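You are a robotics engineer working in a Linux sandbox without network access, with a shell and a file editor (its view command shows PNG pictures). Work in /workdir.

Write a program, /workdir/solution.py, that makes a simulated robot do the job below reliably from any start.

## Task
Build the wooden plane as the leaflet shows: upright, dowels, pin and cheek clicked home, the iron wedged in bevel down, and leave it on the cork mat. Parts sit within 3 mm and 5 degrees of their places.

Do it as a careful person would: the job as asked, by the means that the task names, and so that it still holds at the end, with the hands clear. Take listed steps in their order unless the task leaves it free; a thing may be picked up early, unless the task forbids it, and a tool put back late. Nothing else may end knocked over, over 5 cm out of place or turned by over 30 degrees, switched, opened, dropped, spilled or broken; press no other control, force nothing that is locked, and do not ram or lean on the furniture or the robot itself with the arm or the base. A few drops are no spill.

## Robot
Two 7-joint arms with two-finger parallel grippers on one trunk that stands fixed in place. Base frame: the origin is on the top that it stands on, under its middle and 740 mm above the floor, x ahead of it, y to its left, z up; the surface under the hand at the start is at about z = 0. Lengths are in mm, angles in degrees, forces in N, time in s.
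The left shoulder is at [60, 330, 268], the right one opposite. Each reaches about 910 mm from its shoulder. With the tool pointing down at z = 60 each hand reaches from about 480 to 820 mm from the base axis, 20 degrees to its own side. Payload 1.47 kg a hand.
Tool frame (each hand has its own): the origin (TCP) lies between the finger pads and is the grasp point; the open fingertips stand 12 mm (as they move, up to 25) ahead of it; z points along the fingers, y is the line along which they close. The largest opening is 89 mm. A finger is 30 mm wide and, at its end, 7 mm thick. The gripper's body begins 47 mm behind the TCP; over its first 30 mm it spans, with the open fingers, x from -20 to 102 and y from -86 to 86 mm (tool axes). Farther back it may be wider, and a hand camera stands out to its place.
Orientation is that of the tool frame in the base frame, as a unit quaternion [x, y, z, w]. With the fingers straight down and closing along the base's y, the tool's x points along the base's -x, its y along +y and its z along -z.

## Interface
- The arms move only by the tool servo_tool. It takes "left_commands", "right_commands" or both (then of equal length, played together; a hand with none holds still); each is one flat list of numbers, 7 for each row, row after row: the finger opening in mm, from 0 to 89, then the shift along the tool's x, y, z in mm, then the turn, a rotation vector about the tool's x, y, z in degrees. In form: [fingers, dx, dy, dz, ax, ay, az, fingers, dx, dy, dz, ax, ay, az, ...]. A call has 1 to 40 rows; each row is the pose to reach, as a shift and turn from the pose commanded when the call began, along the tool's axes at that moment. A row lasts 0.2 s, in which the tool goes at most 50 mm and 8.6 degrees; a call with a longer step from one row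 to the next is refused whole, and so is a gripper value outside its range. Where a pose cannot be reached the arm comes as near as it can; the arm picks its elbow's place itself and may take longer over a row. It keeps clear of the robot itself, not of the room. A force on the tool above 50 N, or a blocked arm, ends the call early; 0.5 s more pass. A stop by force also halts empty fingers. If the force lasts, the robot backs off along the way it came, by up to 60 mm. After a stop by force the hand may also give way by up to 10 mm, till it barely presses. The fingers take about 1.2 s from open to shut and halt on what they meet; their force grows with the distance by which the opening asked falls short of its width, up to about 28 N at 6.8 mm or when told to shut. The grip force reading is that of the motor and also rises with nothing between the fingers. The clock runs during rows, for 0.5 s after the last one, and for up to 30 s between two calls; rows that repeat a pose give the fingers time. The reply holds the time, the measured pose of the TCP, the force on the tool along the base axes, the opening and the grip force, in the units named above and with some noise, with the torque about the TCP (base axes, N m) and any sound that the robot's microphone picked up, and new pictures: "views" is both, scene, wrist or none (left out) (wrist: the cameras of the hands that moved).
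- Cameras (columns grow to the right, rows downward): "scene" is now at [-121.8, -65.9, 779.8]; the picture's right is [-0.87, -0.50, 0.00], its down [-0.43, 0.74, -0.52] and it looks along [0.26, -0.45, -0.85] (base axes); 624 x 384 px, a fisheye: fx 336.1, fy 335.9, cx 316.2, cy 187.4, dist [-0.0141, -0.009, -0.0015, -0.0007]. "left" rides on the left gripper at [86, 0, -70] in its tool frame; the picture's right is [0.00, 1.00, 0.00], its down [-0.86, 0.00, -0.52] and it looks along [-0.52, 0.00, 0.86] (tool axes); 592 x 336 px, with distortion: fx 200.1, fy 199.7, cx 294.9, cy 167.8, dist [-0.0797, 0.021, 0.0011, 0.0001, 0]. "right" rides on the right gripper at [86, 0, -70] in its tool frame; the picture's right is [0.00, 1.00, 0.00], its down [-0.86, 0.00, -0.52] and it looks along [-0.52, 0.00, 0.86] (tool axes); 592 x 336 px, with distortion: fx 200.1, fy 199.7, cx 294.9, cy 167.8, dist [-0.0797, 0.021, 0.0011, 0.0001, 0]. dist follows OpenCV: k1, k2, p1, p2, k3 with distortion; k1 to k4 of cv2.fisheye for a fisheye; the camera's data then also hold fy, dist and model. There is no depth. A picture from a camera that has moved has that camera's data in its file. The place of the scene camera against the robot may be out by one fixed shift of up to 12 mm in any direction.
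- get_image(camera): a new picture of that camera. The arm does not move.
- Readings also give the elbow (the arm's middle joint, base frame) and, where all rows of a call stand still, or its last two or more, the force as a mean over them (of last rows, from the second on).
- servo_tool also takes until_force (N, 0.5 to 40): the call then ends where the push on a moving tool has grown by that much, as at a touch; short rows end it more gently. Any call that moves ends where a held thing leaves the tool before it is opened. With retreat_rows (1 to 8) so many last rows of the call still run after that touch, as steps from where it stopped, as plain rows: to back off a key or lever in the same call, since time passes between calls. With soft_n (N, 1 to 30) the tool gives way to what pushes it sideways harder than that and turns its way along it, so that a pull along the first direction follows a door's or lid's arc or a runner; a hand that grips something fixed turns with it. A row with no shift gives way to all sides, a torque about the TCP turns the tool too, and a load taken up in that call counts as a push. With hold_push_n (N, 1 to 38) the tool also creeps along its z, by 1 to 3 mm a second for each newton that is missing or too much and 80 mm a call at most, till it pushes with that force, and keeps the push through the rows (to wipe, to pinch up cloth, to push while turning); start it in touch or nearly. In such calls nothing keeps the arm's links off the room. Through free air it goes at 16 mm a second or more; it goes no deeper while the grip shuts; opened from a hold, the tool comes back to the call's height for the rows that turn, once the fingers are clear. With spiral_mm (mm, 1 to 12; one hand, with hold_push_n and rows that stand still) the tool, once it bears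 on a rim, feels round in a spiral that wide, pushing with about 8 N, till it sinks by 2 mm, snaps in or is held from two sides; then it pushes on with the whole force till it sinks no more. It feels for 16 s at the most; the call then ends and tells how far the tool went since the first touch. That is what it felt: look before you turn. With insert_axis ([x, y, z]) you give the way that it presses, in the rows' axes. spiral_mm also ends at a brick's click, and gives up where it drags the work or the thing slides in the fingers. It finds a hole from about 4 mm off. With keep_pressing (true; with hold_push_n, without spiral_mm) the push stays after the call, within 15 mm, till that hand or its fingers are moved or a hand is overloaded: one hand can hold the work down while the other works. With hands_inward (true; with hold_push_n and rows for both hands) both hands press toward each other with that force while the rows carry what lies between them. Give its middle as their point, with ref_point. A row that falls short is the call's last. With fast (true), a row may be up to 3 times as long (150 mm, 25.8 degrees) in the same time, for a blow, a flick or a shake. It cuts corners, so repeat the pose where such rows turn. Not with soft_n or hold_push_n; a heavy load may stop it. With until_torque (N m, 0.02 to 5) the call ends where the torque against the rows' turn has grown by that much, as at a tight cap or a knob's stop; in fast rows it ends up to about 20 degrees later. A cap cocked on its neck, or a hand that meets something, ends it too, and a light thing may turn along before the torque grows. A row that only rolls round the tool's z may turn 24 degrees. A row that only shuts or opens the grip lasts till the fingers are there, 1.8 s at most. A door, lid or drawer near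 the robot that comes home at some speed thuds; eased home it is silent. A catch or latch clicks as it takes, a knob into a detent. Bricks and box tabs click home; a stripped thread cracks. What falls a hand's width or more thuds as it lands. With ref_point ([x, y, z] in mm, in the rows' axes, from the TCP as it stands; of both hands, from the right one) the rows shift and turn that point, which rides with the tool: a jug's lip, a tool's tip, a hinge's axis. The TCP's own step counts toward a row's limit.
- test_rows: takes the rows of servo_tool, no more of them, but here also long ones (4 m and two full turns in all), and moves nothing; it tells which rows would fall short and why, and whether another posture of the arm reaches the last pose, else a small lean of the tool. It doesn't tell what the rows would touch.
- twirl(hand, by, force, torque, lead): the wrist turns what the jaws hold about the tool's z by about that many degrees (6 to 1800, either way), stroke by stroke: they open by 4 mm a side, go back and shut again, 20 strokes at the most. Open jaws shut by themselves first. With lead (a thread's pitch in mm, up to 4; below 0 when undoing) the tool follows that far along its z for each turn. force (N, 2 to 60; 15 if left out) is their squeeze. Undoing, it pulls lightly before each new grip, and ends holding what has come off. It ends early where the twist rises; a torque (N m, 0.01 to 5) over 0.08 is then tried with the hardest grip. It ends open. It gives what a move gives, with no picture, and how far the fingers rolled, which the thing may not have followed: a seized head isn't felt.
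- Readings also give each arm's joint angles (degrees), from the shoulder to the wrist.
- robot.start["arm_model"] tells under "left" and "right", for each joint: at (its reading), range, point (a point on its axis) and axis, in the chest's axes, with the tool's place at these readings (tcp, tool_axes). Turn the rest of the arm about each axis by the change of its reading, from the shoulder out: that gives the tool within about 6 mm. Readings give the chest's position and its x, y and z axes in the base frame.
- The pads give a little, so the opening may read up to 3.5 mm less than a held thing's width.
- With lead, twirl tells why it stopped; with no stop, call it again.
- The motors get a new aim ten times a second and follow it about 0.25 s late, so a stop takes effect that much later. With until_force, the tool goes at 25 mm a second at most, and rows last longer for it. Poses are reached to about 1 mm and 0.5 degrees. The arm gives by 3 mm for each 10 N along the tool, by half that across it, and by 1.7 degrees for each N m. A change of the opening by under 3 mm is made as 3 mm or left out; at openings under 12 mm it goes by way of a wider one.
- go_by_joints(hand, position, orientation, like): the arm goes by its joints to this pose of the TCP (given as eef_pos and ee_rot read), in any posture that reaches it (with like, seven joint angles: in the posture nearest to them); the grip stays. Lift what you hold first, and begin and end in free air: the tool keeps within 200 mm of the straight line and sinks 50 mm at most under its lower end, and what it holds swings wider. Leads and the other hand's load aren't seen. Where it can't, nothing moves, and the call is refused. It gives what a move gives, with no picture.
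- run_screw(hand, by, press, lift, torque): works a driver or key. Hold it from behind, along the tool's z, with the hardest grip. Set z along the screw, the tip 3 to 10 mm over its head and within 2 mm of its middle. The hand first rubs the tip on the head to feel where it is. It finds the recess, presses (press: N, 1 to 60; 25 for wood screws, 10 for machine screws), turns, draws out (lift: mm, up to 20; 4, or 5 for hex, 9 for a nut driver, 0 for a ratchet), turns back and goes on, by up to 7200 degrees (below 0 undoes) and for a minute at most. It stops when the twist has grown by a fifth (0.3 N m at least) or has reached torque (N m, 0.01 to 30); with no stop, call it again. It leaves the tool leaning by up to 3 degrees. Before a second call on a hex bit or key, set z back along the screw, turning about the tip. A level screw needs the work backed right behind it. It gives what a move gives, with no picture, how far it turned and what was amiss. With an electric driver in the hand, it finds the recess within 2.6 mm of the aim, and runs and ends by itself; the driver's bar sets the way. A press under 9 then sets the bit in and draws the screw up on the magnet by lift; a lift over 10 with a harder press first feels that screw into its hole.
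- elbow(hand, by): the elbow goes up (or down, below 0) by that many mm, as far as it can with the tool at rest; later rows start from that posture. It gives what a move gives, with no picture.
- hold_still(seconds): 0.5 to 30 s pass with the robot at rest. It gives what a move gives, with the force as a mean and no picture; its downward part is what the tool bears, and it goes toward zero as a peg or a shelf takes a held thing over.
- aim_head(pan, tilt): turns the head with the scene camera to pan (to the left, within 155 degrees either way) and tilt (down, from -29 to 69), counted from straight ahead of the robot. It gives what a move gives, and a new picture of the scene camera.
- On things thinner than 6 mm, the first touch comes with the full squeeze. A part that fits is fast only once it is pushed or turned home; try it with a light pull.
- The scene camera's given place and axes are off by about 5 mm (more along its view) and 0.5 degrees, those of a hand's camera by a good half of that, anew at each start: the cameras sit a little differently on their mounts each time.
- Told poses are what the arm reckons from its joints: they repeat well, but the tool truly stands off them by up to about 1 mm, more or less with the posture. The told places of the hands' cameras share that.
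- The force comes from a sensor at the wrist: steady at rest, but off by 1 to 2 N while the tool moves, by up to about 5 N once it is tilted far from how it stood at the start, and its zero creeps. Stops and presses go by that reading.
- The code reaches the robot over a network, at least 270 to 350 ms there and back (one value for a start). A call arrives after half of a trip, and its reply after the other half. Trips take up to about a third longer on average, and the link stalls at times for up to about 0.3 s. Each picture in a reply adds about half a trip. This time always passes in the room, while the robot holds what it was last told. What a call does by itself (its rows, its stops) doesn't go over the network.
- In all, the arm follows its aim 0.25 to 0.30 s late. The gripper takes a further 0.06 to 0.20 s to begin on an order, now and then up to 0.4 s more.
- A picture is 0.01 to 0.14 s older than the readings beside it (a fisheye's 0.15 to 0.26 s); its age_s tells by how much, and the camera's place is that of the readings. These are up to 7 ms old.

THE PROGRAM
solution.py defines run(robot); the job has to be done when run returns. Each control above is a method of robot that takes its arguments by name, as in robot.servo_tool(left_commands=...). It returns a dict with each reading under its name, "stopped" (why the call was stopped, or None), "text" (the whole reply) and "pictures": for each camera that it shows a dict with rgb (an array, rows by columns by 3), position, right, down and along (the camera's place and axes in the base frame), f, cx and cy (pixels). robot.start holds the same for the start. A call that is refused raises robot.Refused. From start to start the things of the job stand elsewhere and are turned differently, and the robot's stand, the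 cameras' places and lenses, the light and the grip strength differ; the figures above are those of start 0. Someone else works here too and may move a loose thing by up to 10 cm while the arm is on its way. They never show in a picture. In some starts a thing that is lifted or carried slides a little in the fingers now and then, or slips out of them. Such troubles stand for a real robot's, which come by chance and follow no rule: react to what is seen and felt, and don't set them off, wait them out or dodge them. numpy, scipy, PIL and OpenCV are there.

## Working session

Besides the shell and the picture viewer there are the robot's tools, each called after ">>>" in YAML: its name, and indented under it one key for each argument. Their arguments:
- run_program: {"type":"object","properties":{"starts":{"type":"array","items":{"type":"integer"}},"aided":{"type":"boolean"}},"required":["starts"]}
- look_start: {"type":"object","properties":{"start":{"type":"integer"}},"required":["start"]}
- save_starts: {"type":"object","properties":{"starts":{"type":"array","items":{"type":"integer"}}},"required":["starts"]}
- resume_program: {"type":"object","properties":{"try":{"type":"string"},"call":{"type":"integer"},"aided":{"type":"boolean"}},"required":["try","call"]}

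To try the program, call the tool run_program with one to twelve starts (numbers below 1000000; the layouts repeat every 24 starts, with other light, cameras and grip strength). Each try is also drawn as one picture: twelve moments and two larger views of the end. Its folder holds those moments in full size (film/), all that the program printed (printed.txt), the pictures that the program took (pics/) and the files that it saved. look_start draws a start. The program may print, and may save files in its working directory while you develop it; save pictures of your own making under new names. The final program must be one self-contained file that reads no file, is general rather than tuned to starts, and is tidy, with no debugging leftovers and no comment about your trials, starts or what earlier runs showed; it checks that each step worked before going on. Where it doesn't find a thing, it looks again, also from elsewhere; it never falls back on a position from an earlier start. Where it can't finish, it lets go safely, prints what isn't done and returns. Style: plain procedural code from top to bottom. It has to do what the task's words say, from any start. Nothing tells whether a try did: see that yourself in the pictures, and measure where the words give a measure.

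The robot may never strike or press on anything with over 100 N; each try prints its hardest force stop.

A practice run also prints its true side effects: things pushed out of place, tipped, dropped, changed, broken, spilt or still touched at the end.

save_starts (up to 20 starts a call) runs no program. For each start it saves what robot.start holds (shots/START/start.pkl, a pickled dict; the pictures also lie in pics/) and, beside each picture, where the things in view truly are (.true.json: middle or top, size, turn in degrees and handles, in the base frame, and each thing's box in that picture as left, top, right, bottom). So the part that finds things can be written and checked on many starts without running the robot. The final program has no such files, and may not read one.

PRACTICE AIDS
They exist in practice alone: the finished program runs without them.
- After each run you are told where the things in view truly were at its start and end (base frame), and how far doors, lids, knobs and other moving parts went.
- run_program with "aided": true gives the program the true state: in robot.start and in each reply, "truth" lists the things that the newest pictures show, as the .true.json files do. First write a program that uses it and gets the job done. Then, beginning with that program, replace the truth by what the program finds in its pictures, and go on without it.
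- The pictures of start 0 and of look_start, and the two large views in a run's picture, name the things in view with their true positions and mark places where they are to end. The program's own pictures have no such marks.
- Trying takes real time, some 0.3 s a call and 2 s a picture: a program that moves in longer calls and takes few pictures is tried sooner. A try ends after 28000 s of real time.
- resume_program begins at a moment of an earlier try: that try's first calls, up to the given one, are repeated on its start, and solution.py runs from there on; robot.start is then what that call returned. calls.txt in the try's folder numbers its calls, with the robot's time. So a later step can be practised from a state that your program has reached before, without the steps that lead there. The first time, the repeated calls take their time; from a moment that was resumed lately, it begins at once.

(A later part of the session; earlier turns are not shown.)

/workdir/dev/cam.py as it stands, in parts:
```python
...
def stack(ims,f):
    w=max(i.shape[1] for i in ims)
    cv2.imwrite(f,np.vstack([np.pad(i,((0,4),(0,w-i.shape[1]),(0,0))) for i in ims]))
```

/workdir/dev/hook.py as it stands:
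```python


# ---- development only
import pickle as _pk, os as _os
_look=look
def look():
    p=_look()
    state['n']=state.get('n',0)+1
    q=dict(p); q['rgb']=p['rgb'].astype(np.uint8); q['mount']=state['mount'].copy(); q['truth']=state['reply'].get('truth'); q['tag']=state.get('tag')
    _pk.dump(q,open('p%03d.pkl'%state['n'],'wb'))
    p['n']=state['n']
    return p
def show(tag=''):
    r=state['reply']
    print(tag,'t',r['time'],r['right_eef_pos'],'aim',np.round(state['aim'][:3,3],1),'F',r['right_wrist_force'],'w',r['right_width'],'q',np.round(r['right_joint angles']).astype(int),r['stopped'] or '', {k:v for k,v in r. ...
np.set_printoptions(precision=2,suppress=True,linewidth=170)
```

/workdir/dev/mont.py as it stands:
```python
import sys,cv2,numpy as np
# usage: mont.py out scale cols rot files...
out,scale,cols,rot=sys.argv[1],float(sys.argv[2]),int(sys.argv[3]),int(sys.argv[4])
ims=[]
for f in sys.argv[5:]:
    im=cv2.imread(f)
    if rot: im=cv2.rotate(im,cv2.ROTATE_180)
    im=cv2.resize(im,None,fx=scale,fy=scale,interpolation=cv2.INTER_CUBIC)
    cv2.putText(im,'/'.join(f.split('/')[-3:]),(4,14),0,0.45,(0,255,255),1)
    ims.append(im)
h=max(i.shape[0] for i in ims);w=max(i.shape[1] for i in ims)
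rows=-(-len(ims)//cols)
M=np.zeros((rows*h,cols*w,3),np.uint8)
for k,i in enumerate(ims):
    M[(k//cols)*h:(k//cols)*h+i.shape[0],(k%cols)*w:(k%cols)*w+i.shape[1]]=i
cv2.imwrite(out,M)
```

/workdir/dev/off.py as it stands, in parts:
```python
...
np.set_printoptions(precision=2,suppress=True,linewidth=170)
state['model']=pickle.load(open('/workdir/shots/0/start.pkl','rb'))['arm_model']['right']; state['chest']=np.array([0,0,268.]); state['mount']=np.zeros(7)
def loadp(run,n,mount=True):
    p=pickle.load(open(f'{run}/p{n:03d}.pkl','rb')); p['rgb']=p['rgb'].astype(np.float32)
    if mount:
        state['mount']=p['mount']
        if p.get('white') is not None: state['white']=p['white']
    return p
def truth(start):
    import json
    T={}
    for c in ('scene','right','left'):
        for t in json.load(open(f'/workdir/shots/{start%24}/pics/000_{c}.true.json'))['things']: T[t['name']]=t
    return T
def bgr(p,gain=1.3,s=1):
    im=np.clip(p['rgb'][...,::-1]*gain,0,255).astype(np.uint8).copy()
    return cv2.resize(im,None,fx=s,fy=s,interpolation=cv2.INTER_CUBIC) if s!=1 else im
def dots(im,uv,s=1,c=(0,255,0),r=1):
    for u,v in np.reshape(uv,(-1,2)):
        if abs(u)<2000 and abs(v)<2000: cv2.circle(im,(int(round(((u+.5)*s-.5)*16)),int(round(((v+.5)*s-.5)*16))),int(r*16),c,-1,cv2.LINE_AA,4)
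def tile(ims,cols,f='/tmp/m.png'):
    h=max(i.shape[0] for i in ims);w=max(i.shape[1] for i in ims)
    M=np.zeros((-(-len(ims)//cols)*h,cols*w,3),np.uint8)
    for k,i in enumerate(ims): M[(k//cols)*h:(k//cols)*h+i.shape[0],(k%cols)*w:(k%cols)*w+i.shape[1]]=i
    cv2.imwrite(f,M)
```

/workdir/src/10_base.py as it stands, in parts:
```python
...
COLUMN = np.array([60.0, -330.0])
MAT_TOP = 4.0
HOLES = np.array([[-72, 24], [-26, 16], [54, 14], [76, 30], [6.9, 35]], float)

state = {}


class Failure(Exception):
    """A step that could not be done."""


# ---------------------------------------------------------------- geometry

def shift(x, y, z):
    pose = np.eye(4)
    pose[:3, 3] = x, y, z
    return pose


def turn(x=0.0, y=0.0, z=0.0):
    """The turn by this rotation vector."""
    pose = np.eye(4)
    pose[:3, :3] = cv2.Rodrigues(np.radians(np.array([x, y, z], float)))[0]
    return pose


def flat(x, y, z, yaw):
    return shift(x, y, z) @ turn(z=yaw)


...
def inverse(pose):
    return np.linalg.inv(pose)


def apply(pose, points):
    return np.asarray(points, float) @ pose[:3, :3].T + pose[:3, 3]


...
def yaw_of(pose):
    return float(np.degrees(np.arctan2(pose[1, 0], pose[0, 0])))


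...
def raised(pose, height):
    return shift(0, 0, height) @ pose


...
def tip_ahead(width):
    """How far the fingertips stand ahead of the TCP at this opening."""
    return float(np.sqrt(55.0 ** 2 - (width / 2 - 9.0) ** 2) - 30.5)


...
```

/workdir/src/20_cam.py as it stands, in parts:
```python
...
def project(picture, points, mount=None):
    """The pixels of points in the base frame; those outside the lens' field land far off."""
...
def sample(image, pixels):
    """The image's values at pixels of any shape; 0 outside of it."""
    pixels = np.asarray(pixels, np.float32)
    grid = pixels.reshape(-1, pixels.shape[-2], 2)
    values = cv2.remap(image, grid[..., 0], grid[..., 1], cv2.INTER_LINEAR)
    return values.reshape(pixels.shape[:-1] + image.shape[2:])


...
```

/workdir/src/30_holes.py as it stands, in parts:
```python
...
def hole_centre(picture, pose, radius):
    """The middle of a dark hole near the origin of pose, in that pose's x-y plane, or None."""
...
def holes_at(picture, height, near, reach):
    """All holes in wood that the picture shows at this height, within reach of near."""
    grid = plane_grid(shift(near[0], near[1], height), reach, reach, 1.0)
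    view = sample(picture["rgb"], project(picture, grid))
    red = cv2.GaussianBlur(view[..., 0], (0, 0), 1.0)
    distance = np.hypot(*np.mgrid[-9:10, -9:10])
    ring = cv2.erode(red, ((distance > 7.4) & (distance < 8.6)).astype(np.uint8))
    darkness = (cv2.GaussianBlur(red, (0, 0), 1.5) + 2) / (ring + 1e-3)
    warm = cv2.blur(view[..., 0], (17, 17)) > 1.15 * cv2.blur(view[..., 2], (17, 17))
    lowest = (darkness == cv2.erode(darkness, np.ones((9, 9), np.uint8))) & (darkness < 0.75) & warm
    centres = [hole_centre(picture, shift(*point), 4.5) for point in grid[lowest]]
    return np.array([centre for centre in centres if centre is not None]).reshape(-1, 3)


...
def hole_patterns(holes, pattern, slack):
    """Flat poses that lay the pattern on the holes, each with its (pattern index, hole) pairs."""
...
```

```bash
cd /workdir && ls start0/pics runs/007_start2/pics runs/010_start4; cat shots/2/pics/000_scene.true.json | head -c 4000
```

```text
runs/007_start2/pics:
000_left.json
000_left.png
000_right.json
000_right.png
000_scene.json
000_scene.png
004_right.json
004_right.png
005_right.json
005_right.png
008_right.json
008_right.png
009_right.json
009_right.png
010_right.json
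010_right.png
012_right.json
012_right.png
014_right.json
014_right.png
016_right.json
016_right.png
020_right.json
020_right.png
021_right.json
021_right.png
026_right.json
026_right.png
027_right.json
027_right.png
028_right.json
028_right.png
030_right.json
030_right.png
031_right.json
031_right.png
032_right.json
032_right.png
034_right.json
034_right.png
035_right.json
035_right.png
036_right.json
036_right.png
038_right.json
038_right.png

runs/010_start4:
calls.txt
film
film.png
p001.pkl
p002.pkl
p003.pkl
p004.pkl
p005.pkl
p006.pkl
p007.pkl
p008.pkl
p009.pkl
pics
printed.txt
solution.py

start0/pics:
000_left.json
000_left.png
000_right.json
000_right.png
000_scene.json
000_scene.png
{"time_s": 0.0, "things": [{"name": "cork mat", "top": [165.0, -330.0, 4.0], "size": [246.0, 256.0], "yaw": -90.0}, {"name": "cherry plane cheek", "centre": [210.0, -329.0, 9.0], "size": [190.0, 52.0, 9.0], "yaw": -94.0, "tilt": 0, "foot_top_z": [4.0, 13.0], "box": [303, 165, 337, 190]}, {"name": "heel block", "centre": [191.0, -115.0, 20.0], "size": [115.0, 52.0, 40.0], "yaw": -82.0, "tilt": 0, "foot_top_z": [0.0, 40.0], "box": [248, 201, 295, 238]}, {"name": "toe block", "centre": [53.0, -147.0, 20.0], "size": [67.0, 52.0, 40.0], "yaw": -92.0, "tilt": 0, "foot_top_z": [0.0, 40.0], "box": [303, 237, 331, 270]}, {"name": "thick plane iron", "centre": [255.0, -586.0, 18.0], "size": [124.0, 38.0, 4.0], "yaw": -90.0, "tilt": 0, "foot_top_z": [16.0, 20.0]}, {"name": "plane wedge", "centre": [185.0, -586.0, 21.0], "size": [90.0, 38.0, 19.0], "yaw": -90.0, "tilt": 5, "foot_top_z": [8.0, 35.0]}, {"name": "plane dowel", "centre": [288.0, -26.0, 36.0], "size": [8.0, 8.0, 55.0], "yaw": -97.0, "tilt": 0, "foot_top_z": [8.0, 63.0]}, {"name": "plane dowel", "centre": [284.0, -59.0, 36.0], "size":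 [8.0, 8.0, 55.0], "yaw": -97.0, "tilt": 0, "foot_top_z": [8.0, 63.0]}, {"name": "plane dowel", "centre": [275.0, -127.0, 36.0], "size": [8.0, 8.0, 55.0], "yaw": -97.0, "tilt": 0, "foot_top_z": [8.0, 63.0]}, {"name": "plane dowel", "centre": [270.0, -160.0, 36.0], "size": [8.0, 8.0, 55.0], "yaw": -97.0, "tilt": 0, "foot_top_z": [8.0, 63.0]}, {"name": "brass cross pin", "centre": [279.0, -93.0, 36.0], "size": [10.0, 10.0, 55.0], "yaw": -97.0, "tilt": 0, "foot_top_z": [8.0, 63.0]}, {"name": "walnut plane cheek", "centre": [73.0, -600.0, 5.0], "size": [190.0, 52.0, 9.0], "yaw": -80.0, "tilt": 0, "foot_top_z": [0.0, 9.0]}, {"name": "ribbed rest", "centre": [220.0, -586.0, 8.0], "size": [90.0, 140.0, 16.0], "yaw": -90.0, "tilt": 0, "foot_top_z": [0.0, 16.0]}, {"name": "dowel block", "centre": [279.0, -93.0, 12.0], "size": [164.0, 44.0, 24.0], "yaw": -97.0, "tilt": 0, "foot_top_z": [0.0, 24.0], "box": [212, 169, 277, 214]}, {"name": "wooden plane leaflet", "centre": [508.0, -321.0, 133.0], "size": [420.0, 193.0, 265.0], "yaw": -94.0, "tilt": 0, "foot_top_z": [0.0, 265.0], "box": [172, -4, 342, 151]}, {"name": "raised panel", "centre": [225.0, 108.0, 9.0], "size": [58.0, 140.0, 18.0], "yaw": -90.0, "tilt": 0, "foot_top_z": [0.0, 18.0], "box": [167, 222, 211, 282]}]}
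```

View /workdir/start0/pics/000_scene.png

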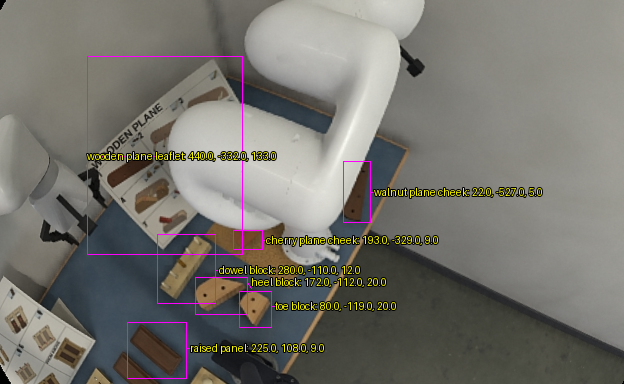

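```bash
cd /workdir && python dev/mont.py /tmp/m.png 1 3 0 runs/007_start2/pics/0{04,05,08,09,10,12,14,16,20,21,26,27}_right.png && python dev/mont.py /tmp/m2.png 1 3 0 runs/007_start2/pics/0{28,30,31,32,34,35,36,38}_right.png
```

```text
(no output)
```

View /tmp/m.png

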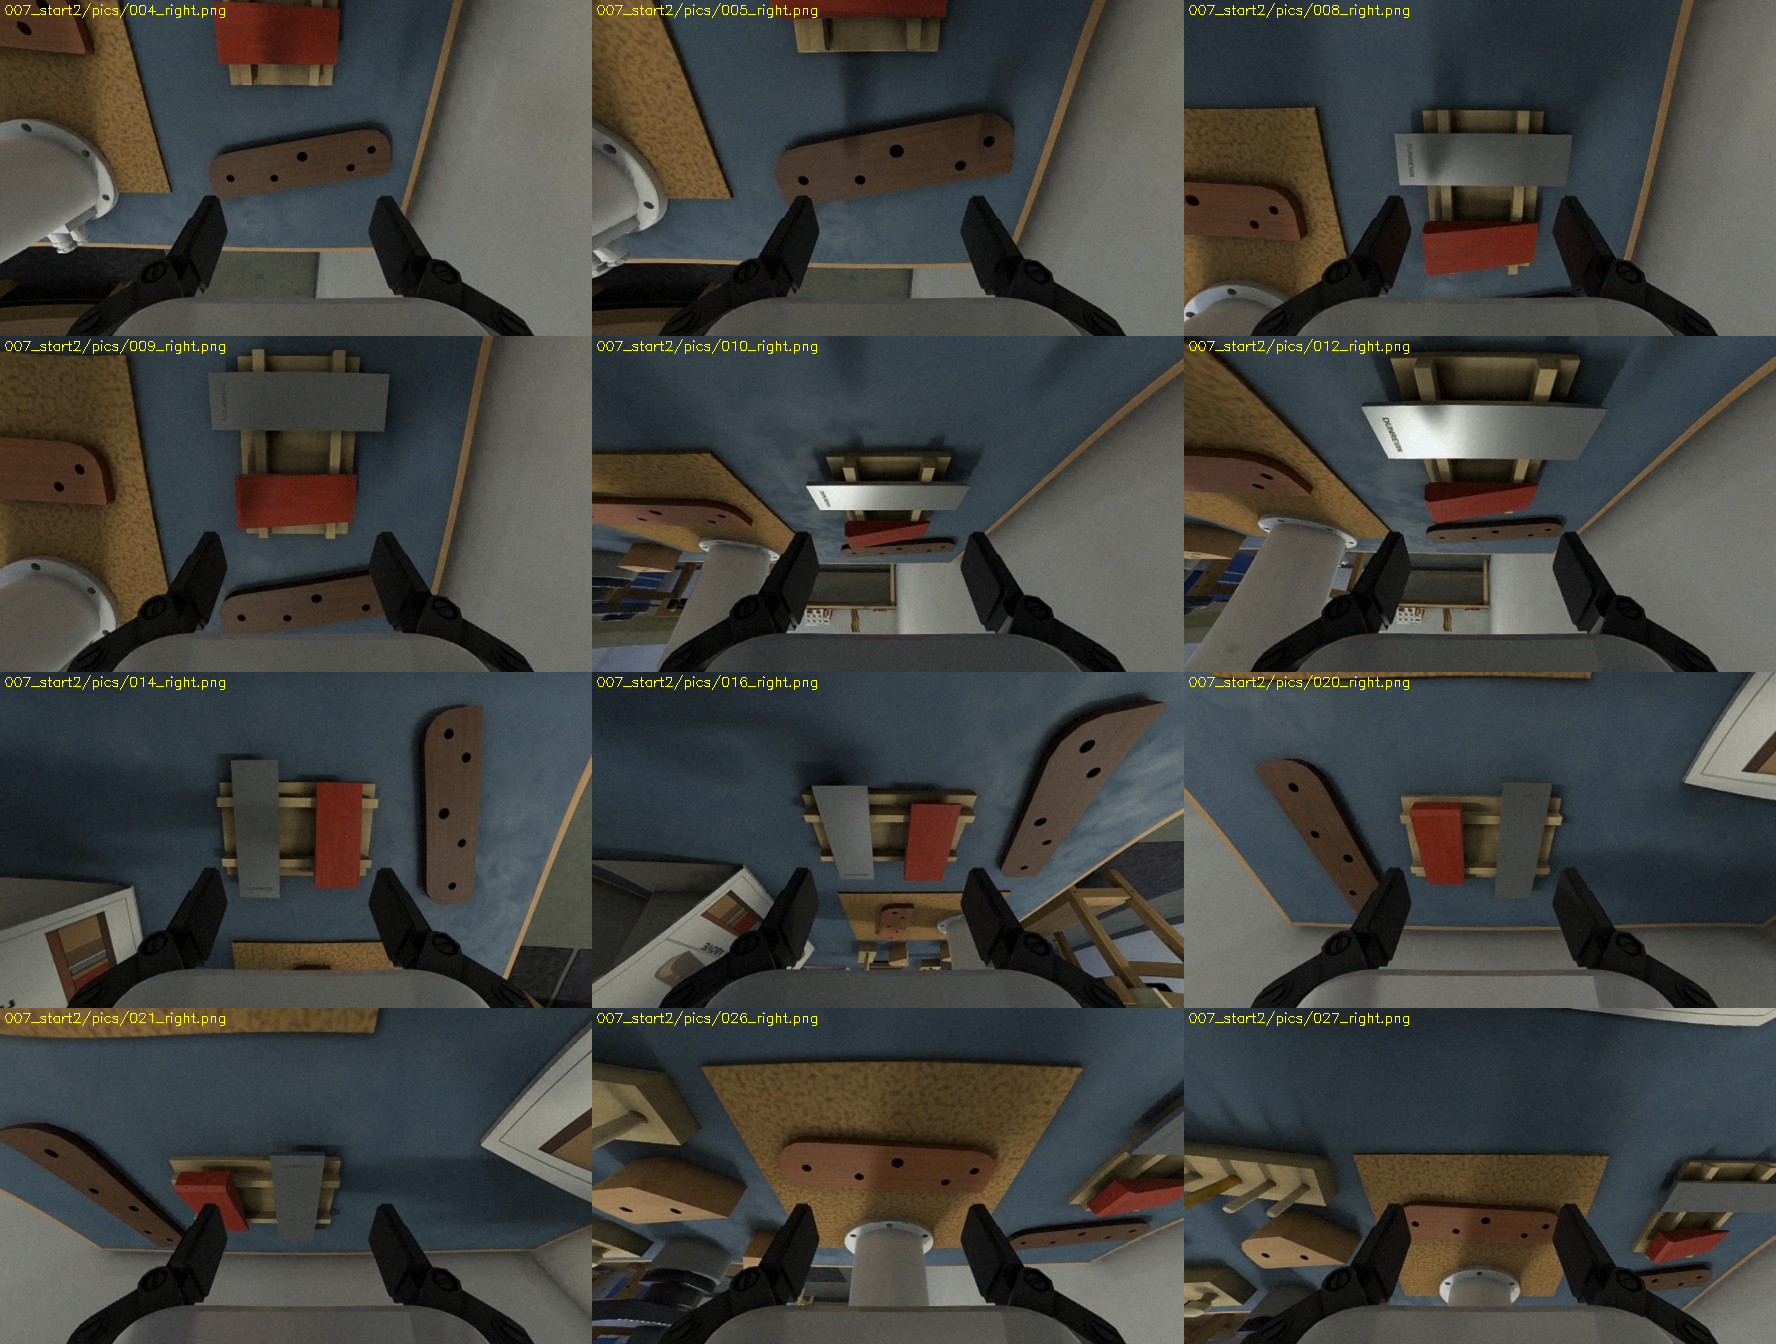

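View /tmp/m2.png

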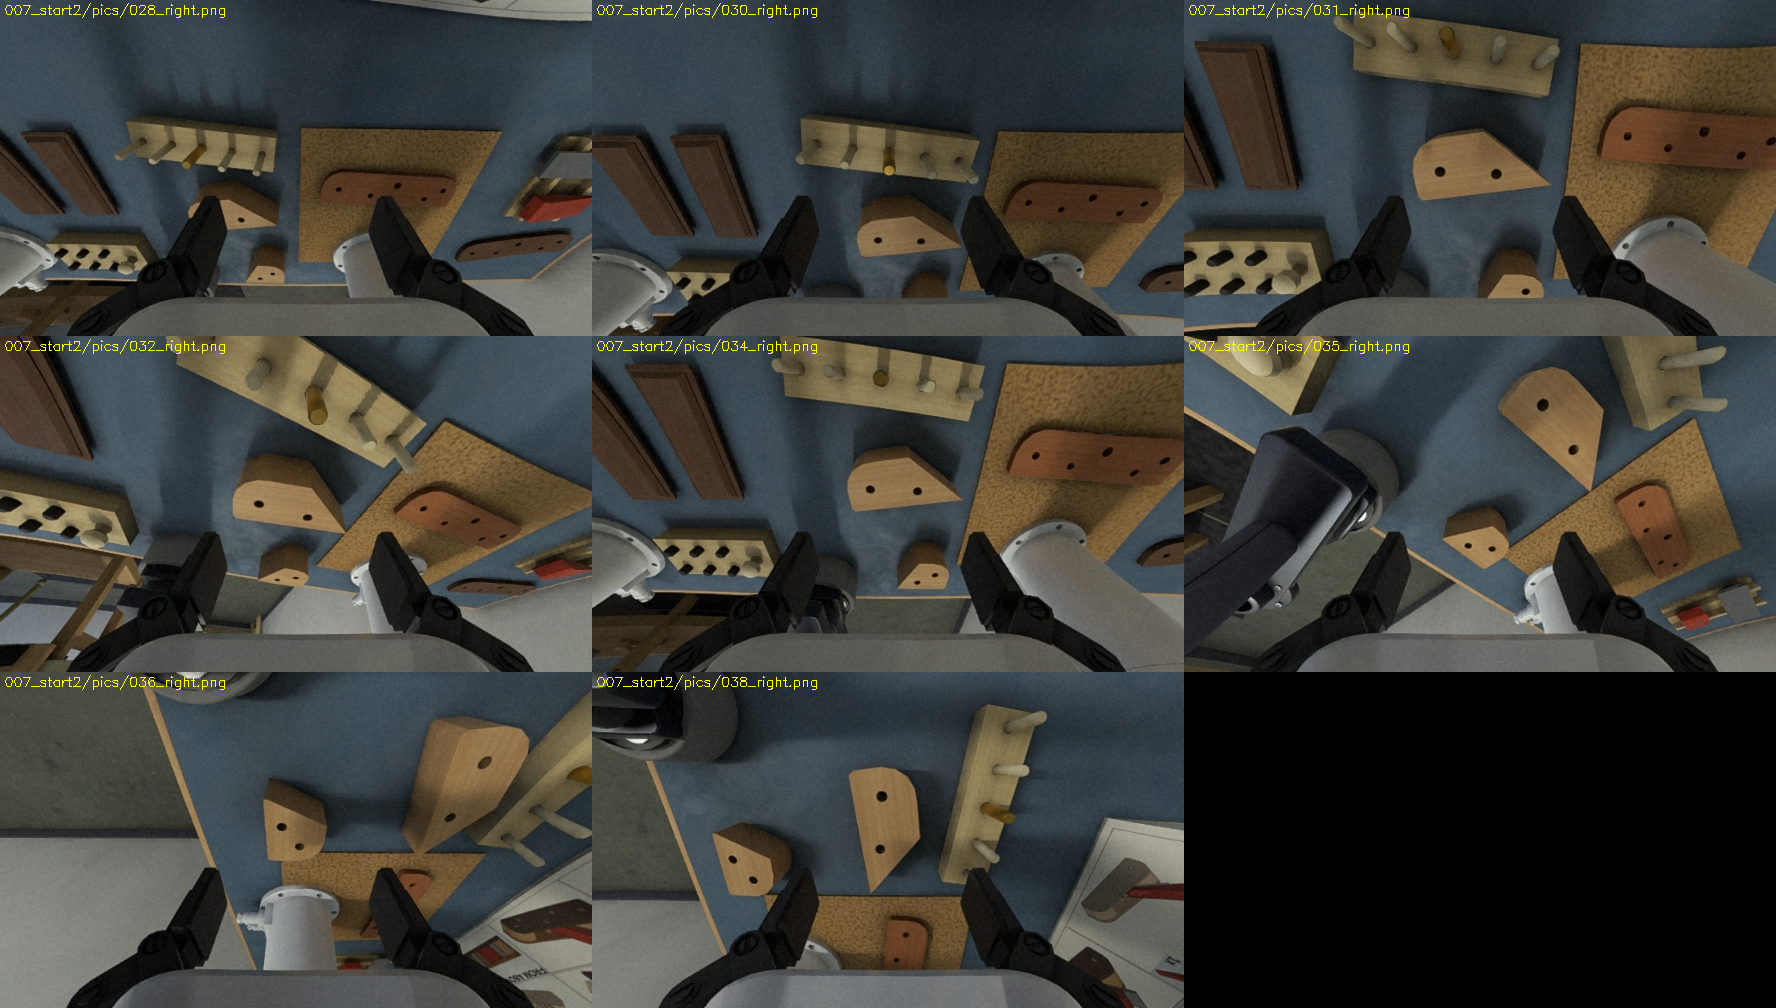

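```bash
cd /workdir && cat > /tmp/gap.py <<'E'
exec(open('/workdir/dev/off.py').read())
CHEEK=np.array([(-95,0),(95,0),(95,30),(89,45),(73,52),(-67,52),(-87,44),(-95,24)],float)
HEEL=np.array([(-95,0),(20,0),(-32,52),(-67,52),(-87,44),(-95,24)],float)
TOE=np.array([(28,0),(95,0),(95,30),(89,45),(73,52),(51,52),(28,3)],float)
def P(t,c): return flat(t['centre'][0],t['centre'][1],0,t['yaw'])@shift(-c[0],-c[1],0)
def poly(T,o): return apply(T,np.c_[o,np.zeros(len(o))])[:,:2].astype(np.float32)
def rect(a,b): return np.array([(-a,-b),(a,-b),(a,b),(-a,b)],float)
def dist(pts,pl): return min(-cv2.pointPolygonTest(pl,(float(p[0]),float(p[1])),True) for p in pts)
def seg(T,x0,x1,y): return poly(T,np.c_[np.linspace(x0,x1,12),np.full(12,y)])
for s in range(24):
    T=truth(s)
    try:
        H=P(T['heel block'],(-37.5,26));O=P(T['toe block'],(61.5,26));D=P(T['dowel block'],(0,0));W=P(T['walnut plane cheek'],(0,26));R=P(T['ribbed rest'],(0,0))
    except KeyError as e: print(s,'missing',e); continue
    hp,op,dp,wp,rp=poly(H,HEEL),poly(O,TOE),poly(D,rect(82,22)),poly(W,CHEEK),poly(R,rect(45,70))
    print(s,'heel sole->toe %.0f heel top->block %.0f toe top->heel %.0f walnut top->rest %.0f'%(dist(seg(H,-65,-35,0),op),dist(seg(H,-65,-35,52),dp),dist(seg(O,47,77,52),hp),dist(seg(W,-15,15,52),rp)),
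      'radii toe %.0f heel %.0f walnut %.0f nearest dowel %.0f'%tuple(np.linalg.norm(apply(A,p)[:2]-COLUMN) for A,p in ((O,(62,26,0)),(H,(-50,26,0)),(W,(0,26,0)),(D,(68,0,0)))), 'yaws',[T[n]['yaw'] for n in('toe block','heel block','dowel block','walnut plane cheek','ribbed rest')])
E
python /tmp/gap.py
```

```text
0 heel sole->toe 42 heel top->block 51 toe top->heel 24 walnut top->rest 87 radii toe 211 heel 258 walnut 201 nearest dowel 268 yaws [-89.0, -115.0, -89.0, -72.0, -104.0]
1 heel sole->toe 144 heel top->block 32 toe top->heel 142 walnut top->rest 62 radii toe 182 heel 258 walnut 290 nearest dowel 276 yaws [-73.0, -85.0, -86.0, -87.0, -104.0]
2 heel sole->toe 88 heel top->block 37 toe top->heel 87 walnut top->rest 49 radii toe 183 heel 262 walnut 270 nearest dowel 270 yaws [-92.0, -82.0, -97.0, -80.0, -90.0]
3 heel sole->toe 70 heel top->block 108 toe top->heel 52 walnut top->rest 75 radii toe 195 heel 269 walnut 287 nearest dowel 302 yaws [-85.0, -97.0, -104.0, -71.0, -116.0]
4 heel sole->toe 44 heel top->block 101 toe top->heel 35 walnut top->rest 106 radii toe 194 heel 261 walnut 250 nearest dowel 322 yaws [-64.0, -83.0, -67.0, -94.0, -72.0]
5 heel sole->toe 56 heel top->block 33 toe top->heel 50 walnut top->rest 70 radii toe 194 heel 246 walnut 223 nearest dowel 278 yaws [-76.0, -91.0, -83.0, -66.0, -76.0]
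6 heel sole->toe 96 heel top->block 29 toe top->heel 95 walnut top->rest 94 radii toe 219 heel 266 walnut 275 nearest dowel 258 yaws [-85.0, -88.0, -77.0, -91.0, -99.0]
7 heel sole->toe 63 heel top->block 40 toe top->heel 62 walnut top->rest 84 radii toe 242 heel 252 walnut 265 nearest dowel 256 yaws [-94.0, -105.0, -92.0, -99.0, -109.0]
8 heel sole->toe 41 heel top->block 46 toe top->heel 18 walnut top->rest 58 radii toe 205 heel 286 walnut 253 nearest dowel 252 yaws [-85.0, -95.0, -97.0, -83.0, -90.0]
9 heel sole->toe 73 heel top->block 58 toe top->heel 72 walnut top->rest 73 radii toe 187 heel 245 walnut 254 nearest dowel 261 yaws [-98.0, -88.0, -105.0, -75.0, -94.0]
10 heel sole->toe 104 heel top->block 56 toe top->heel 103 walnut top->rest 182 radii toe 213 heel 287 walnut 245 nearest dowel 275 yaws [-86.0, -77.0, -88.0, -78.0, -104.0]
11 heel sole->toe 39 heel top->block 82 toe top->heel 35 walnut top->rest 72 radii toe 250 heel 272 walnut 259 nearest dowel 279 yaws [-77.0, -108.0, -94.0, -71.0, -87.0]
12 heel sole->toe 106 heel top->block 29 toe top->heel 104 walnut top->rest 76 radii toe 191 heel 240 walnut 257 nearest dowel 233 yaws [-110.0, -84.0, -93.0, -76.0, -73.0]
13 heel sole->toe 49 heel top->block 31 toe top->heel 48 walnut top->rest 133 radii toe 226 heel 251 walnut 242 nearest dowel 277 yaws [-75.0, -91.0, -84.0, -102.0, -111.0]
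14 heel sole->toe 102 heel top->block 45 toe top->heel 96 walnut top->rest 47 radii toe 189 heel 286 walnut 240 nearest dowel 283 yaws [-113.0, -69.0, -73.0, -100.0, -86.0]
15 heel sole->toe 68 heel top->block 47 toe top->heel 43 walnut top->rest 102 radii toe 204 heel 278 walnut 244 nearest dowel 274 yaws [-64.0, -100.0, -90.0, -86.0, -119.0]
16 missing 'ribbed rest'
17 heel sole->toe 60 heel top->block 85 toe top->heel 50 walnut top->rest 28 radii toe 185 heel 261 walnut 276 nearest dowel 291 yaws [-71.0, -85.0, -94.0, -90.0, -86.0]
18 heel sole->toe 114 heel top->block 43 toe top->heel 81 walnut top->rest 70 radii toe 185 heel 279 walnut 286 nearest dowel 249 yaws [-106.0, -97.0, -83.0, -72.0, -67.0]
19 heel sole->toe 64 heel top->block 50 toe top->heel 63 walnut top->rest 45 radii toe 198 heel 257 walnut 249 nearest dowel 268 yaws [-83.0, -68.0, -88.0, -83.0, -93.0]
20 heel sole->toe 47 heel top->block 41 toe top->heel 45 walnut top->rest 92 radii toe 217 heel 267 walnut 234 nearest dowel 271 yaws [-73.0, -80.0, -81.0, -103.0, -69.0]
21 heel sole->toe 75 heel top->block 24 toe top->heel 73 walnut top->rest 105 radii toe 233 heel 252 walnut 248 nearest dowel 267 yaws [-102.0, -91.0, -86.0, -98.0, -66.0]
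22 heel sole->toe 72 heel top->block 60 toe top->heel 67 walnut top->rest 59 radii toe 230 heel 240 walnut 283 nearest dowel 248 yaws [-91.0, -75.0, -90.0, -85.0, -92.0]
23 heel sole->toe 128 heel top->block 46 toe top->heel 126 walnut top->rest 70 radii toe 184 heel 282 walnut 274 nearest dowel 264 yaws [-85.0, -57.0, -90.0, -82.0, -78.0]
```

```bash
cd /workdir && python - <<'E'
import re
s=open('src/10_base.py').read()
s=s.replace('''HOLES = np.array([[-72, 24], [-26, 16], [54, 14], [76, 30], [6.9, 35]], float)
''','''HOLES = np.array([[-72, 24], [-26, 16], [54, 14], [76, 30], [6.9, 35]], float)
HEEL_CORNER = [(-67, 52), (-87, 44), (-95, 24), (-95, 0)]
TOE_CORNER = [(95, 0), (95, 30), (89, 45), (73, 52)]
WOOD = {
    "cherry": {"outline": HEEL_CORNER + TOE_CORNER, "thick": 9, "holes": [0, 1, 2, 3, 4]},
    "walnut": {"outline": HEEL_CORNER + TOE_CORNER, "thick": 9, "holes": [0, 1, 2, 3, 4]},
    "heel": {"outline": HEEL_CORNER + [(20, 0), (-32, 52)], "thick": 40, "holes": [0, 1]},
    "toe": {"outline": TOE_CORNER + [(51, 52), (28, 3), (28, 0)], "thick": 40, "holes": [2, 3]},
}
# ln(red / green) and ln(green / blue), counted from those of the blue table.
TINTS = {"table": (0.0, 0.0), "cherry": (0.65, 0.61), "walnut": (0.50, 0.44), "heel": (0.5, 0.55),
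         "toe": (0.5, 0.55), "pale": (0.3, 0.5), "brass": (0.4, 1.1), "iron": (0.19, 0.18),
         "wedge": (1.26, 0.59), "cork": (0.47, 0.67)}
''')
open('src/10_base.py','w').write(s)
E
cat > /tmp/col.py <<'E'
exec(open('/workdir/dev/off.py').read())
for run,st in (('runs/010_start4',4),('runs/010_start5',5)):
    T=truth(st)
    p=loadp(run,3)
    def tint(rgb):
        l=np.log(rgb+4); return np.stack([l[...,0]-l[...,1],l[...,1]-l[...,2]],-1)
    t=tint(cv2.GaussianBlur(p['rgb'],(0,0),1))
    blue=t[(t[...,0]<-0.08)&(t[...,1]<-0.03)]
    w=np.median(blue,0); print('blue',w,len(blue))
    def P(t,c): return flat(t['centre'][0],t['centre'][1],0,t['yaw'])@shift(-c[0],-c[1],0)
    im=bgr(p,s=2)
    for n,c,pts in (('heel block',(-37.5,26),[(-50,y,40) for y in range(10,45,3)]),('toe block',(61.5,26),[(x,22,40) for x in range(60,70)]+[(75,10,40)]),('dowel block',(0,0),[(x,12,24) for x in range(-70,70,5)]),('cherry plane cheek',(0,26),[(x,26,13) for x in range(-60,-10,5)]),('dowel block',(0,0),[(0,0,z) for z in range(35,60,2)]),('dowel block',(0,0),[(34,0,z) for z in range(35,60,2)])):
        uv=project(p,apply(P(T[n],c),pts)); dots(im,uv,2)
        v=sample(t,uv)-w; print(n,np.median(v,0),v.std(0),np.median(sample(p['rgb'],uv),0))
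    cv2.imwrite(f'/tmp/c{st}.png',im)
tile([cv2.imread('/tmp/c4.png'),cv2.imread('/tmp/c5.png')],1)
E
python /tmp/col.py
```

```text
blue [-0.15 -0.15] 71624
heel block [0.39 0.47] [0.01 0.  ] [183.86 143.62 102.95]
toe block [0.37 0.46] [0. 0.] [199.69 158.06 114.16]
dowel block [0.31 0.47] [0.   0.01] [154.68 131.38  94.29]
cherry plane cheek [0.62 0.58] [0.01 0.01] [111.76  68.71  42.95]
dowel block [0.4  0.92] [0.   0.01] [98.  75.  30.5]
dowel block [0.25 0.36] [0. 0.] [171.04 153.97 123.68]
blue [-0.18 -0.16] 79736
heel block [0.42 0.51] [0.   0.01] [143.29 110.75  76.41]
toe block [0.41 0.51] [0.01 0.02] [152.44 119.62  83.72]
dowel block [0.3  0.46] [0.01 0.01] [117.06 103.21  75.56]
cherry plane cheek [0.63 0.6 ] [0.01 0.02] [118.35  73.28  46.03]
dowel block [0.37 0.73] [0.03 0.1 ] [111.7   90.29  47.7 ]
dowel block [0.24 0.36] [0.01 0.01] [140.9  131.82 108.99]
```

View /tmp/m.png

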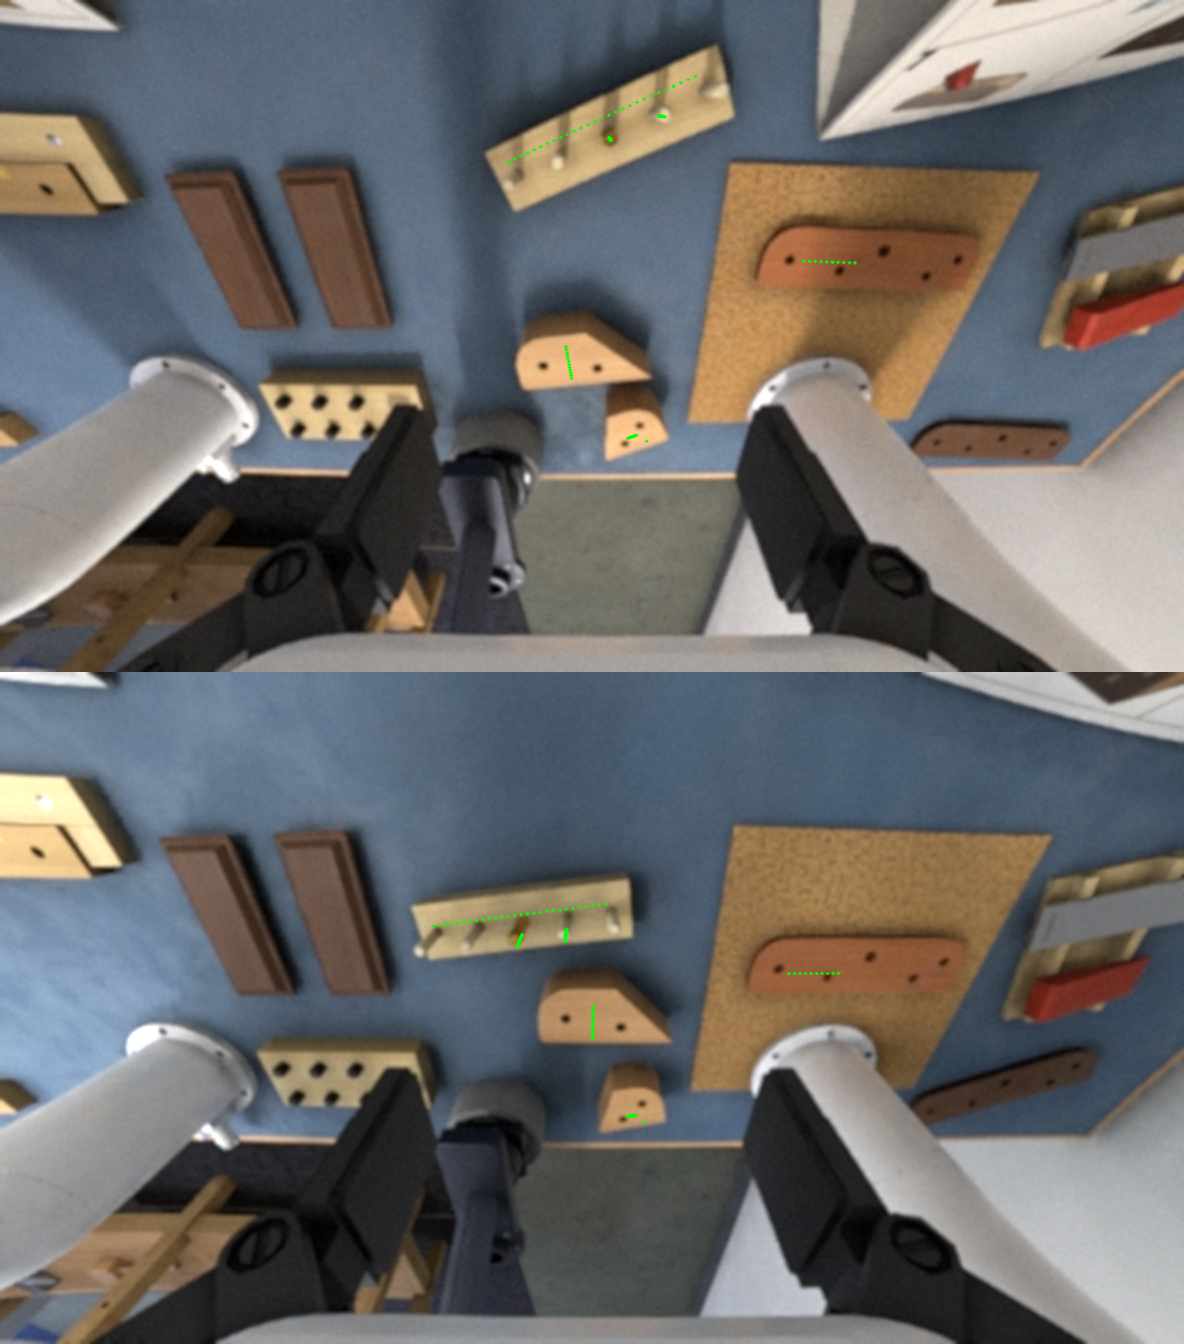

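```bash
cd /workdir && python - <<'E'
s=open('src/10_base.py').read()
a=s.index('TINTS =');b=s.index('state = {}')
s=s[:a]+'''TINTS = {"table": (0.0, 0.0), "cherry": (0.63, 0.60), "walnut": (0.50, 0.44), "heel": (0.40, 0.49),
         "toe": (0.40, 0.49), "block": (0.305, 0.465), "dowel": (0.245, 0.36), "pin": (0.40, 0.90),
         "iron": (0.18, 0.17), "wedge": (1.24, 0.58), "cork": (0.46, 0.66)}

'''+s[b:]
open('src/10_base.py','w').write(s)
E
cat > src/20_cam.py <<'E'


# ---------------------------------------------------------------- the hand camera

def look():
    """A new picture of the hand camera, taken at rest."""
    told = state["robot"].get_image(camera="right")["pictures"]["right"]
    pose = shift(*told["position"])
    pose[:3, :3] = np.array([told["right"], told["down"], told["along"]], float).T
    return develop({"rgb": np.asarray(told["rgb"], np.float32), "told": pose, "tool": state["tool"],
                    "lens": np.array([told["f"], told["fy"], told["cx"], told["cy"]], float),
                    "dist": np.array(told["dist"], float), "width": state["width"]})


def develop(picture):
    """Adds the tint of each pixel, and a mask of the pixels that the hand itself does not cover."""
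    logs = np.log(cv2.GaussianBlur(picture["rgb"], (0, 0), 0.7) + 4)
    tint = np.dstack([logs[..., 0] - logs[..., 1], logs[..., 1] - logs[..., 2]])
    if "blue" not in state:
        state["blue"] = np.median(tint[tint.sum(-1) < np.percentile(tint.sum(-1), 50)], 0)
    picture["tint"] = tint - state["blue"]
    clear = np.ones(tint.shape[:2], np.uint8)
    half, tip = picture["width"] / 2, tip_ahead(picture["width"])
    profiles = [[(half - 1, tip + 1), (half + 8, tip + 1), (half - 1, tip - 45), (half + 16, tip - 45)],
                [(half - 1, tip - 40), (half + 22, tip - 36), (min(half, 20) - 1, -52), (half + 36, -52)]]
    for profile, side in itertools.product(profiles, (-1, 1)):
        corners = [(x, side * y, z) for x in (-17, 18) for y, z in profile]
        pixels = project(picture, apply(picture["tool"], corners))
        cv2.fillConvexPoly(clear, cv2.convexHull(pixels.astype(np.int32)), 0)
    clear[int(project(picture, apply(picture["tool"], [38, 0, -52]))[1]):] = 0
    picture["clear"] = cv2.erode(clear, np.ones((5, 5), np.uint8), borderValue=0).astype(np.float32)
    return picture


def camera_pose(picture, mount=None):
    mount = state["mount"] if mount is None else mount
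    return picture["told"] @ shift(*mount[:3]) @ turn(*mount[3:])


def project(picture, points, mount=None):
    """The pixels of points in the base frame; those outside the lens' field land far off."""
    local = apply(inverse(camera_pose(picture, mount)), points)
    depth = np.maximum(local[..., 2], 1e-3)
    x, y = np.clip(local[..., 0] / depth, -3, 3), np.clip(local[..., 1] / depth, -3, 3)
    k1, k2, p1, p2, k3 = picture["dist"]
    r2 = x * x + y * y
    radial = 1 + k1 * r2 + k2 * r2 ** 2 + k3 * r2 ** 3
    fx, fy, cx, cy = picture["lens"]
    return np.stack([fx * (x * radial + 2 * p1 * x * y + p2 * (r2 + 2 * x * x)) + cx,
                     fy * (y * radial + p1 * (r2 + 2 * y * y) + 2 * p2 * x * y) + cy], -1)


def sample(image, pixels):
    """The image's values at pixels of any shape; 0 outside of it."""
    pixels = np.asarray(pixels, np.float32)
    grid = pixels.reshape(-1, pixels.shape[-2], 2)
    values = cv2.remap(image, grid[..., 0], grid[..., 1], cv2.INTER_LINEAR)
    return values.reshape(pixels.shape[:-1] + image.shape[2:])


def plane_grid(pose, half_x, half_y, step):
    """Points of a regular grid in the x-y plane of a pose, with y along the rows."""
    x, y = np.meshgrid(np.arange(-half_x, half_x + 1e-6, step), np.arange(-half_y, half_y + 1e-6, step))
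    return apply(pose, np.stack([x, y, np.zeros_like(x)], -1))


def likeness(picture, name):
    """For each pixel, from 0 to 1, how much its tint is that of the named thing."""
    tint = np.array(TINTS[name], np.float32)
    spread = 0.05 + 0.09 * np.linalg.norm(tint)
    return np.exp(-(np.linalg.norm(picture["tint"] - tint, axis=-1) / spread) ** 4 / 2).astype(np.float32)


def share(picture, name, points):
    """How much of the points is in view, and how much of that has the named thing's tint."""
    pixels = project(picture, points)
    clear = sample(picture["clear"], pixels)
    return float(clear.mean()), float((sample(likeness(picture, name), pixels) * clear).sum() / (clear.sum() + 1e-6))


def inner_points(outline, height, inset=3.0):
    """Points spread over the inside of an outline."""
    outline = np.array(outline, np.float32)
    (x0, y0), (x1, y1) = outline.min(0), outline.max(0)
    return np.array([(x, y, height) for x in np.arange(x0, x1, 3.0) for y in np.arange(y0, y1, 3.0)
                     if cv2.pointPolygonTest(outline, (float(x), float(y)), True) >= inset])
E
python - <<'E'
s=open('/workdir/src/30_holes.py').read()
s=s.replace('''    centres = [hole_centre(picture, shift(*point), 4.5) for point in grid[lowest]]
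    return np.array([centre for centre in centres if centre is not None]).reshape(-1, 3)
''','''    holes = []
    for point in grid[lowest]:
        centre = hole_centre(picture, shift(*point), 4.5)
        if centre is not None and all(np.linalg.norm(centre - other) > 4 for other in holes):
            holes.append(centre)
    return np.array(holes).reshape(-1, 3)
''')
s+='''

def find_wood(picture, name, near, reach, foot, slack=1.2):
    """A wooden part lying at height foot: its pose and the holes seen of it, or None."""
    part = WOOD[name]
    holes = holes_at(picture, foot + part["thick"], near, reach)
    face = inner_points(part["outline"], part["thick"])
    best, best_score = None, 0.0
    for pose, pairs in hole_patterns(holes, HOLES[part["holes"]], slack):
        if len(pairs) >= min(3, len(part["holes"])):
            in_view, alike = share(picture, name, apply(raised(pose, foot), face))
            score = alike + 0.05 * len(pairs)
            if in_view > 0.5 and alike > 0.6 and score > best_score:
                best, best_score = (raised(pose, foot), pairs), score
    return best


def fit_mount(sightings, pose):
    """Fits the camera's mount to the cherry cheek's holes as (picture, hole, pixel); gives the miss in pixels."""
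    def misses(values):
        part = flat(values[6], values[7], pose[2, 3], values[8])
        gaps = [project(picture, apply(part, [*HOLES[hole], 9]), values[:6]) - pixel
                for picture, hole, pixel in sightings]
        return np.r_[np.concatenate(gaps), 0.2 * values[:6] / [4, 4, 4, 0.4, 0.4, 0.4]]

    fit = least_squares(misses, np.r_[state["mount"], pose[:2, 3], yaw_of(pose)], loss="soft_l1", f_scale=0.4)
    state["mount"] = fit.x[:6]
    return float(np.sqrt(np.mean(fit.fun[:-6] ** 2)))
'''
open('/workdir/src/30_holes.py','w').write(s)
for f in ('/workdir/src/10_base.py','/workdir/dev/off.py'):
    s=open(f).read().replace('np.zeros(7)','np.zeros(6)'); open(f,'w').write(s)
s=open('/workdir/dev/off.py').read()
s=s.replace('''        state['mount']=p['mount']
        if p.get('white') is not None: state['white']=p['white']
    return p''','''        state['mount']=p['mount'][:6]
        if p.get('blue') is not None: state['blue']=p['blue']
    return develop(p)''')
open('/workdir/dev/off.py','w').write(s)
s=open('/workdir/dev/hook.py').read()
s=s.replace("q=dict(p);","q={k:v for k,v in p.items() if k not in('tint','clear')}; q['blue']=state['blue'];")
open('/workdir/dev/hook.py','w').write(s)
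E
cat > /tmp/t.py <<'E'
exec(open('/workdir/dev/off.py').read())
ims=[]
for run,st in (('runs/010_start4',4),('runs/010_start5',5)):
    state.pop('blue',None); state['mount']=np.zeros(6)
    P={n:loadp(run,n) for n in (1,2,3,4,5,6,7)}
    print(state['blue'])
    S=[]
    for n in (2,4,5,6,7):
        f=find_wood(P[n],'cherry',(200,-330),170,4,2.5)
        if f is None: print(n,None); continue
        print(n,f[0][:3,3],yaw_of(f[0]),len(f[1])); S+=[(P[n],k,project(P[n],h)) for k,h in f[1]]; pose=f[0]
    print(fit_mount(S,pose),state['mount'])
    T=truth(st)
    for n,name,near,foot,c,tn in ((4,'cherry',(200,-330),4,(0,26),'cherry plane cheek'),(3,'heel',(150,-120),0,(-37.5,26),'heel block'),(3,'toe',(80,-120),0,(61.5,26),'toe block'),(1,'walnut',(60,-570),0,(0,26),'walnut plane cheek')):
        f=find_wood(P[n],name,near,170,foot)
        print(name,None if f is None else (apply(f[0],[*c,0]),yaw_of(f[0]),len(f[1])),T[tn]['centre'],T[tn]['yaw'])
    im=bgr(P[3]); im[P[3]['clear']==0]//=2; im[...,1][P[3]['clear']==0]+=60; ims.append(im)
tile(ims,2)
E
python /tmp/t.py
```

```text
[0.02 0.  ]
2 None
4 None
5 None
6 None
7 NoneTraceback (most recent call last):
  File "/tmp/t.py", line 12, in <module>
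    print(fit_mount(S,pose),state['mount'])
                      ^^^^
NameError: name 'pose' is not defined
```

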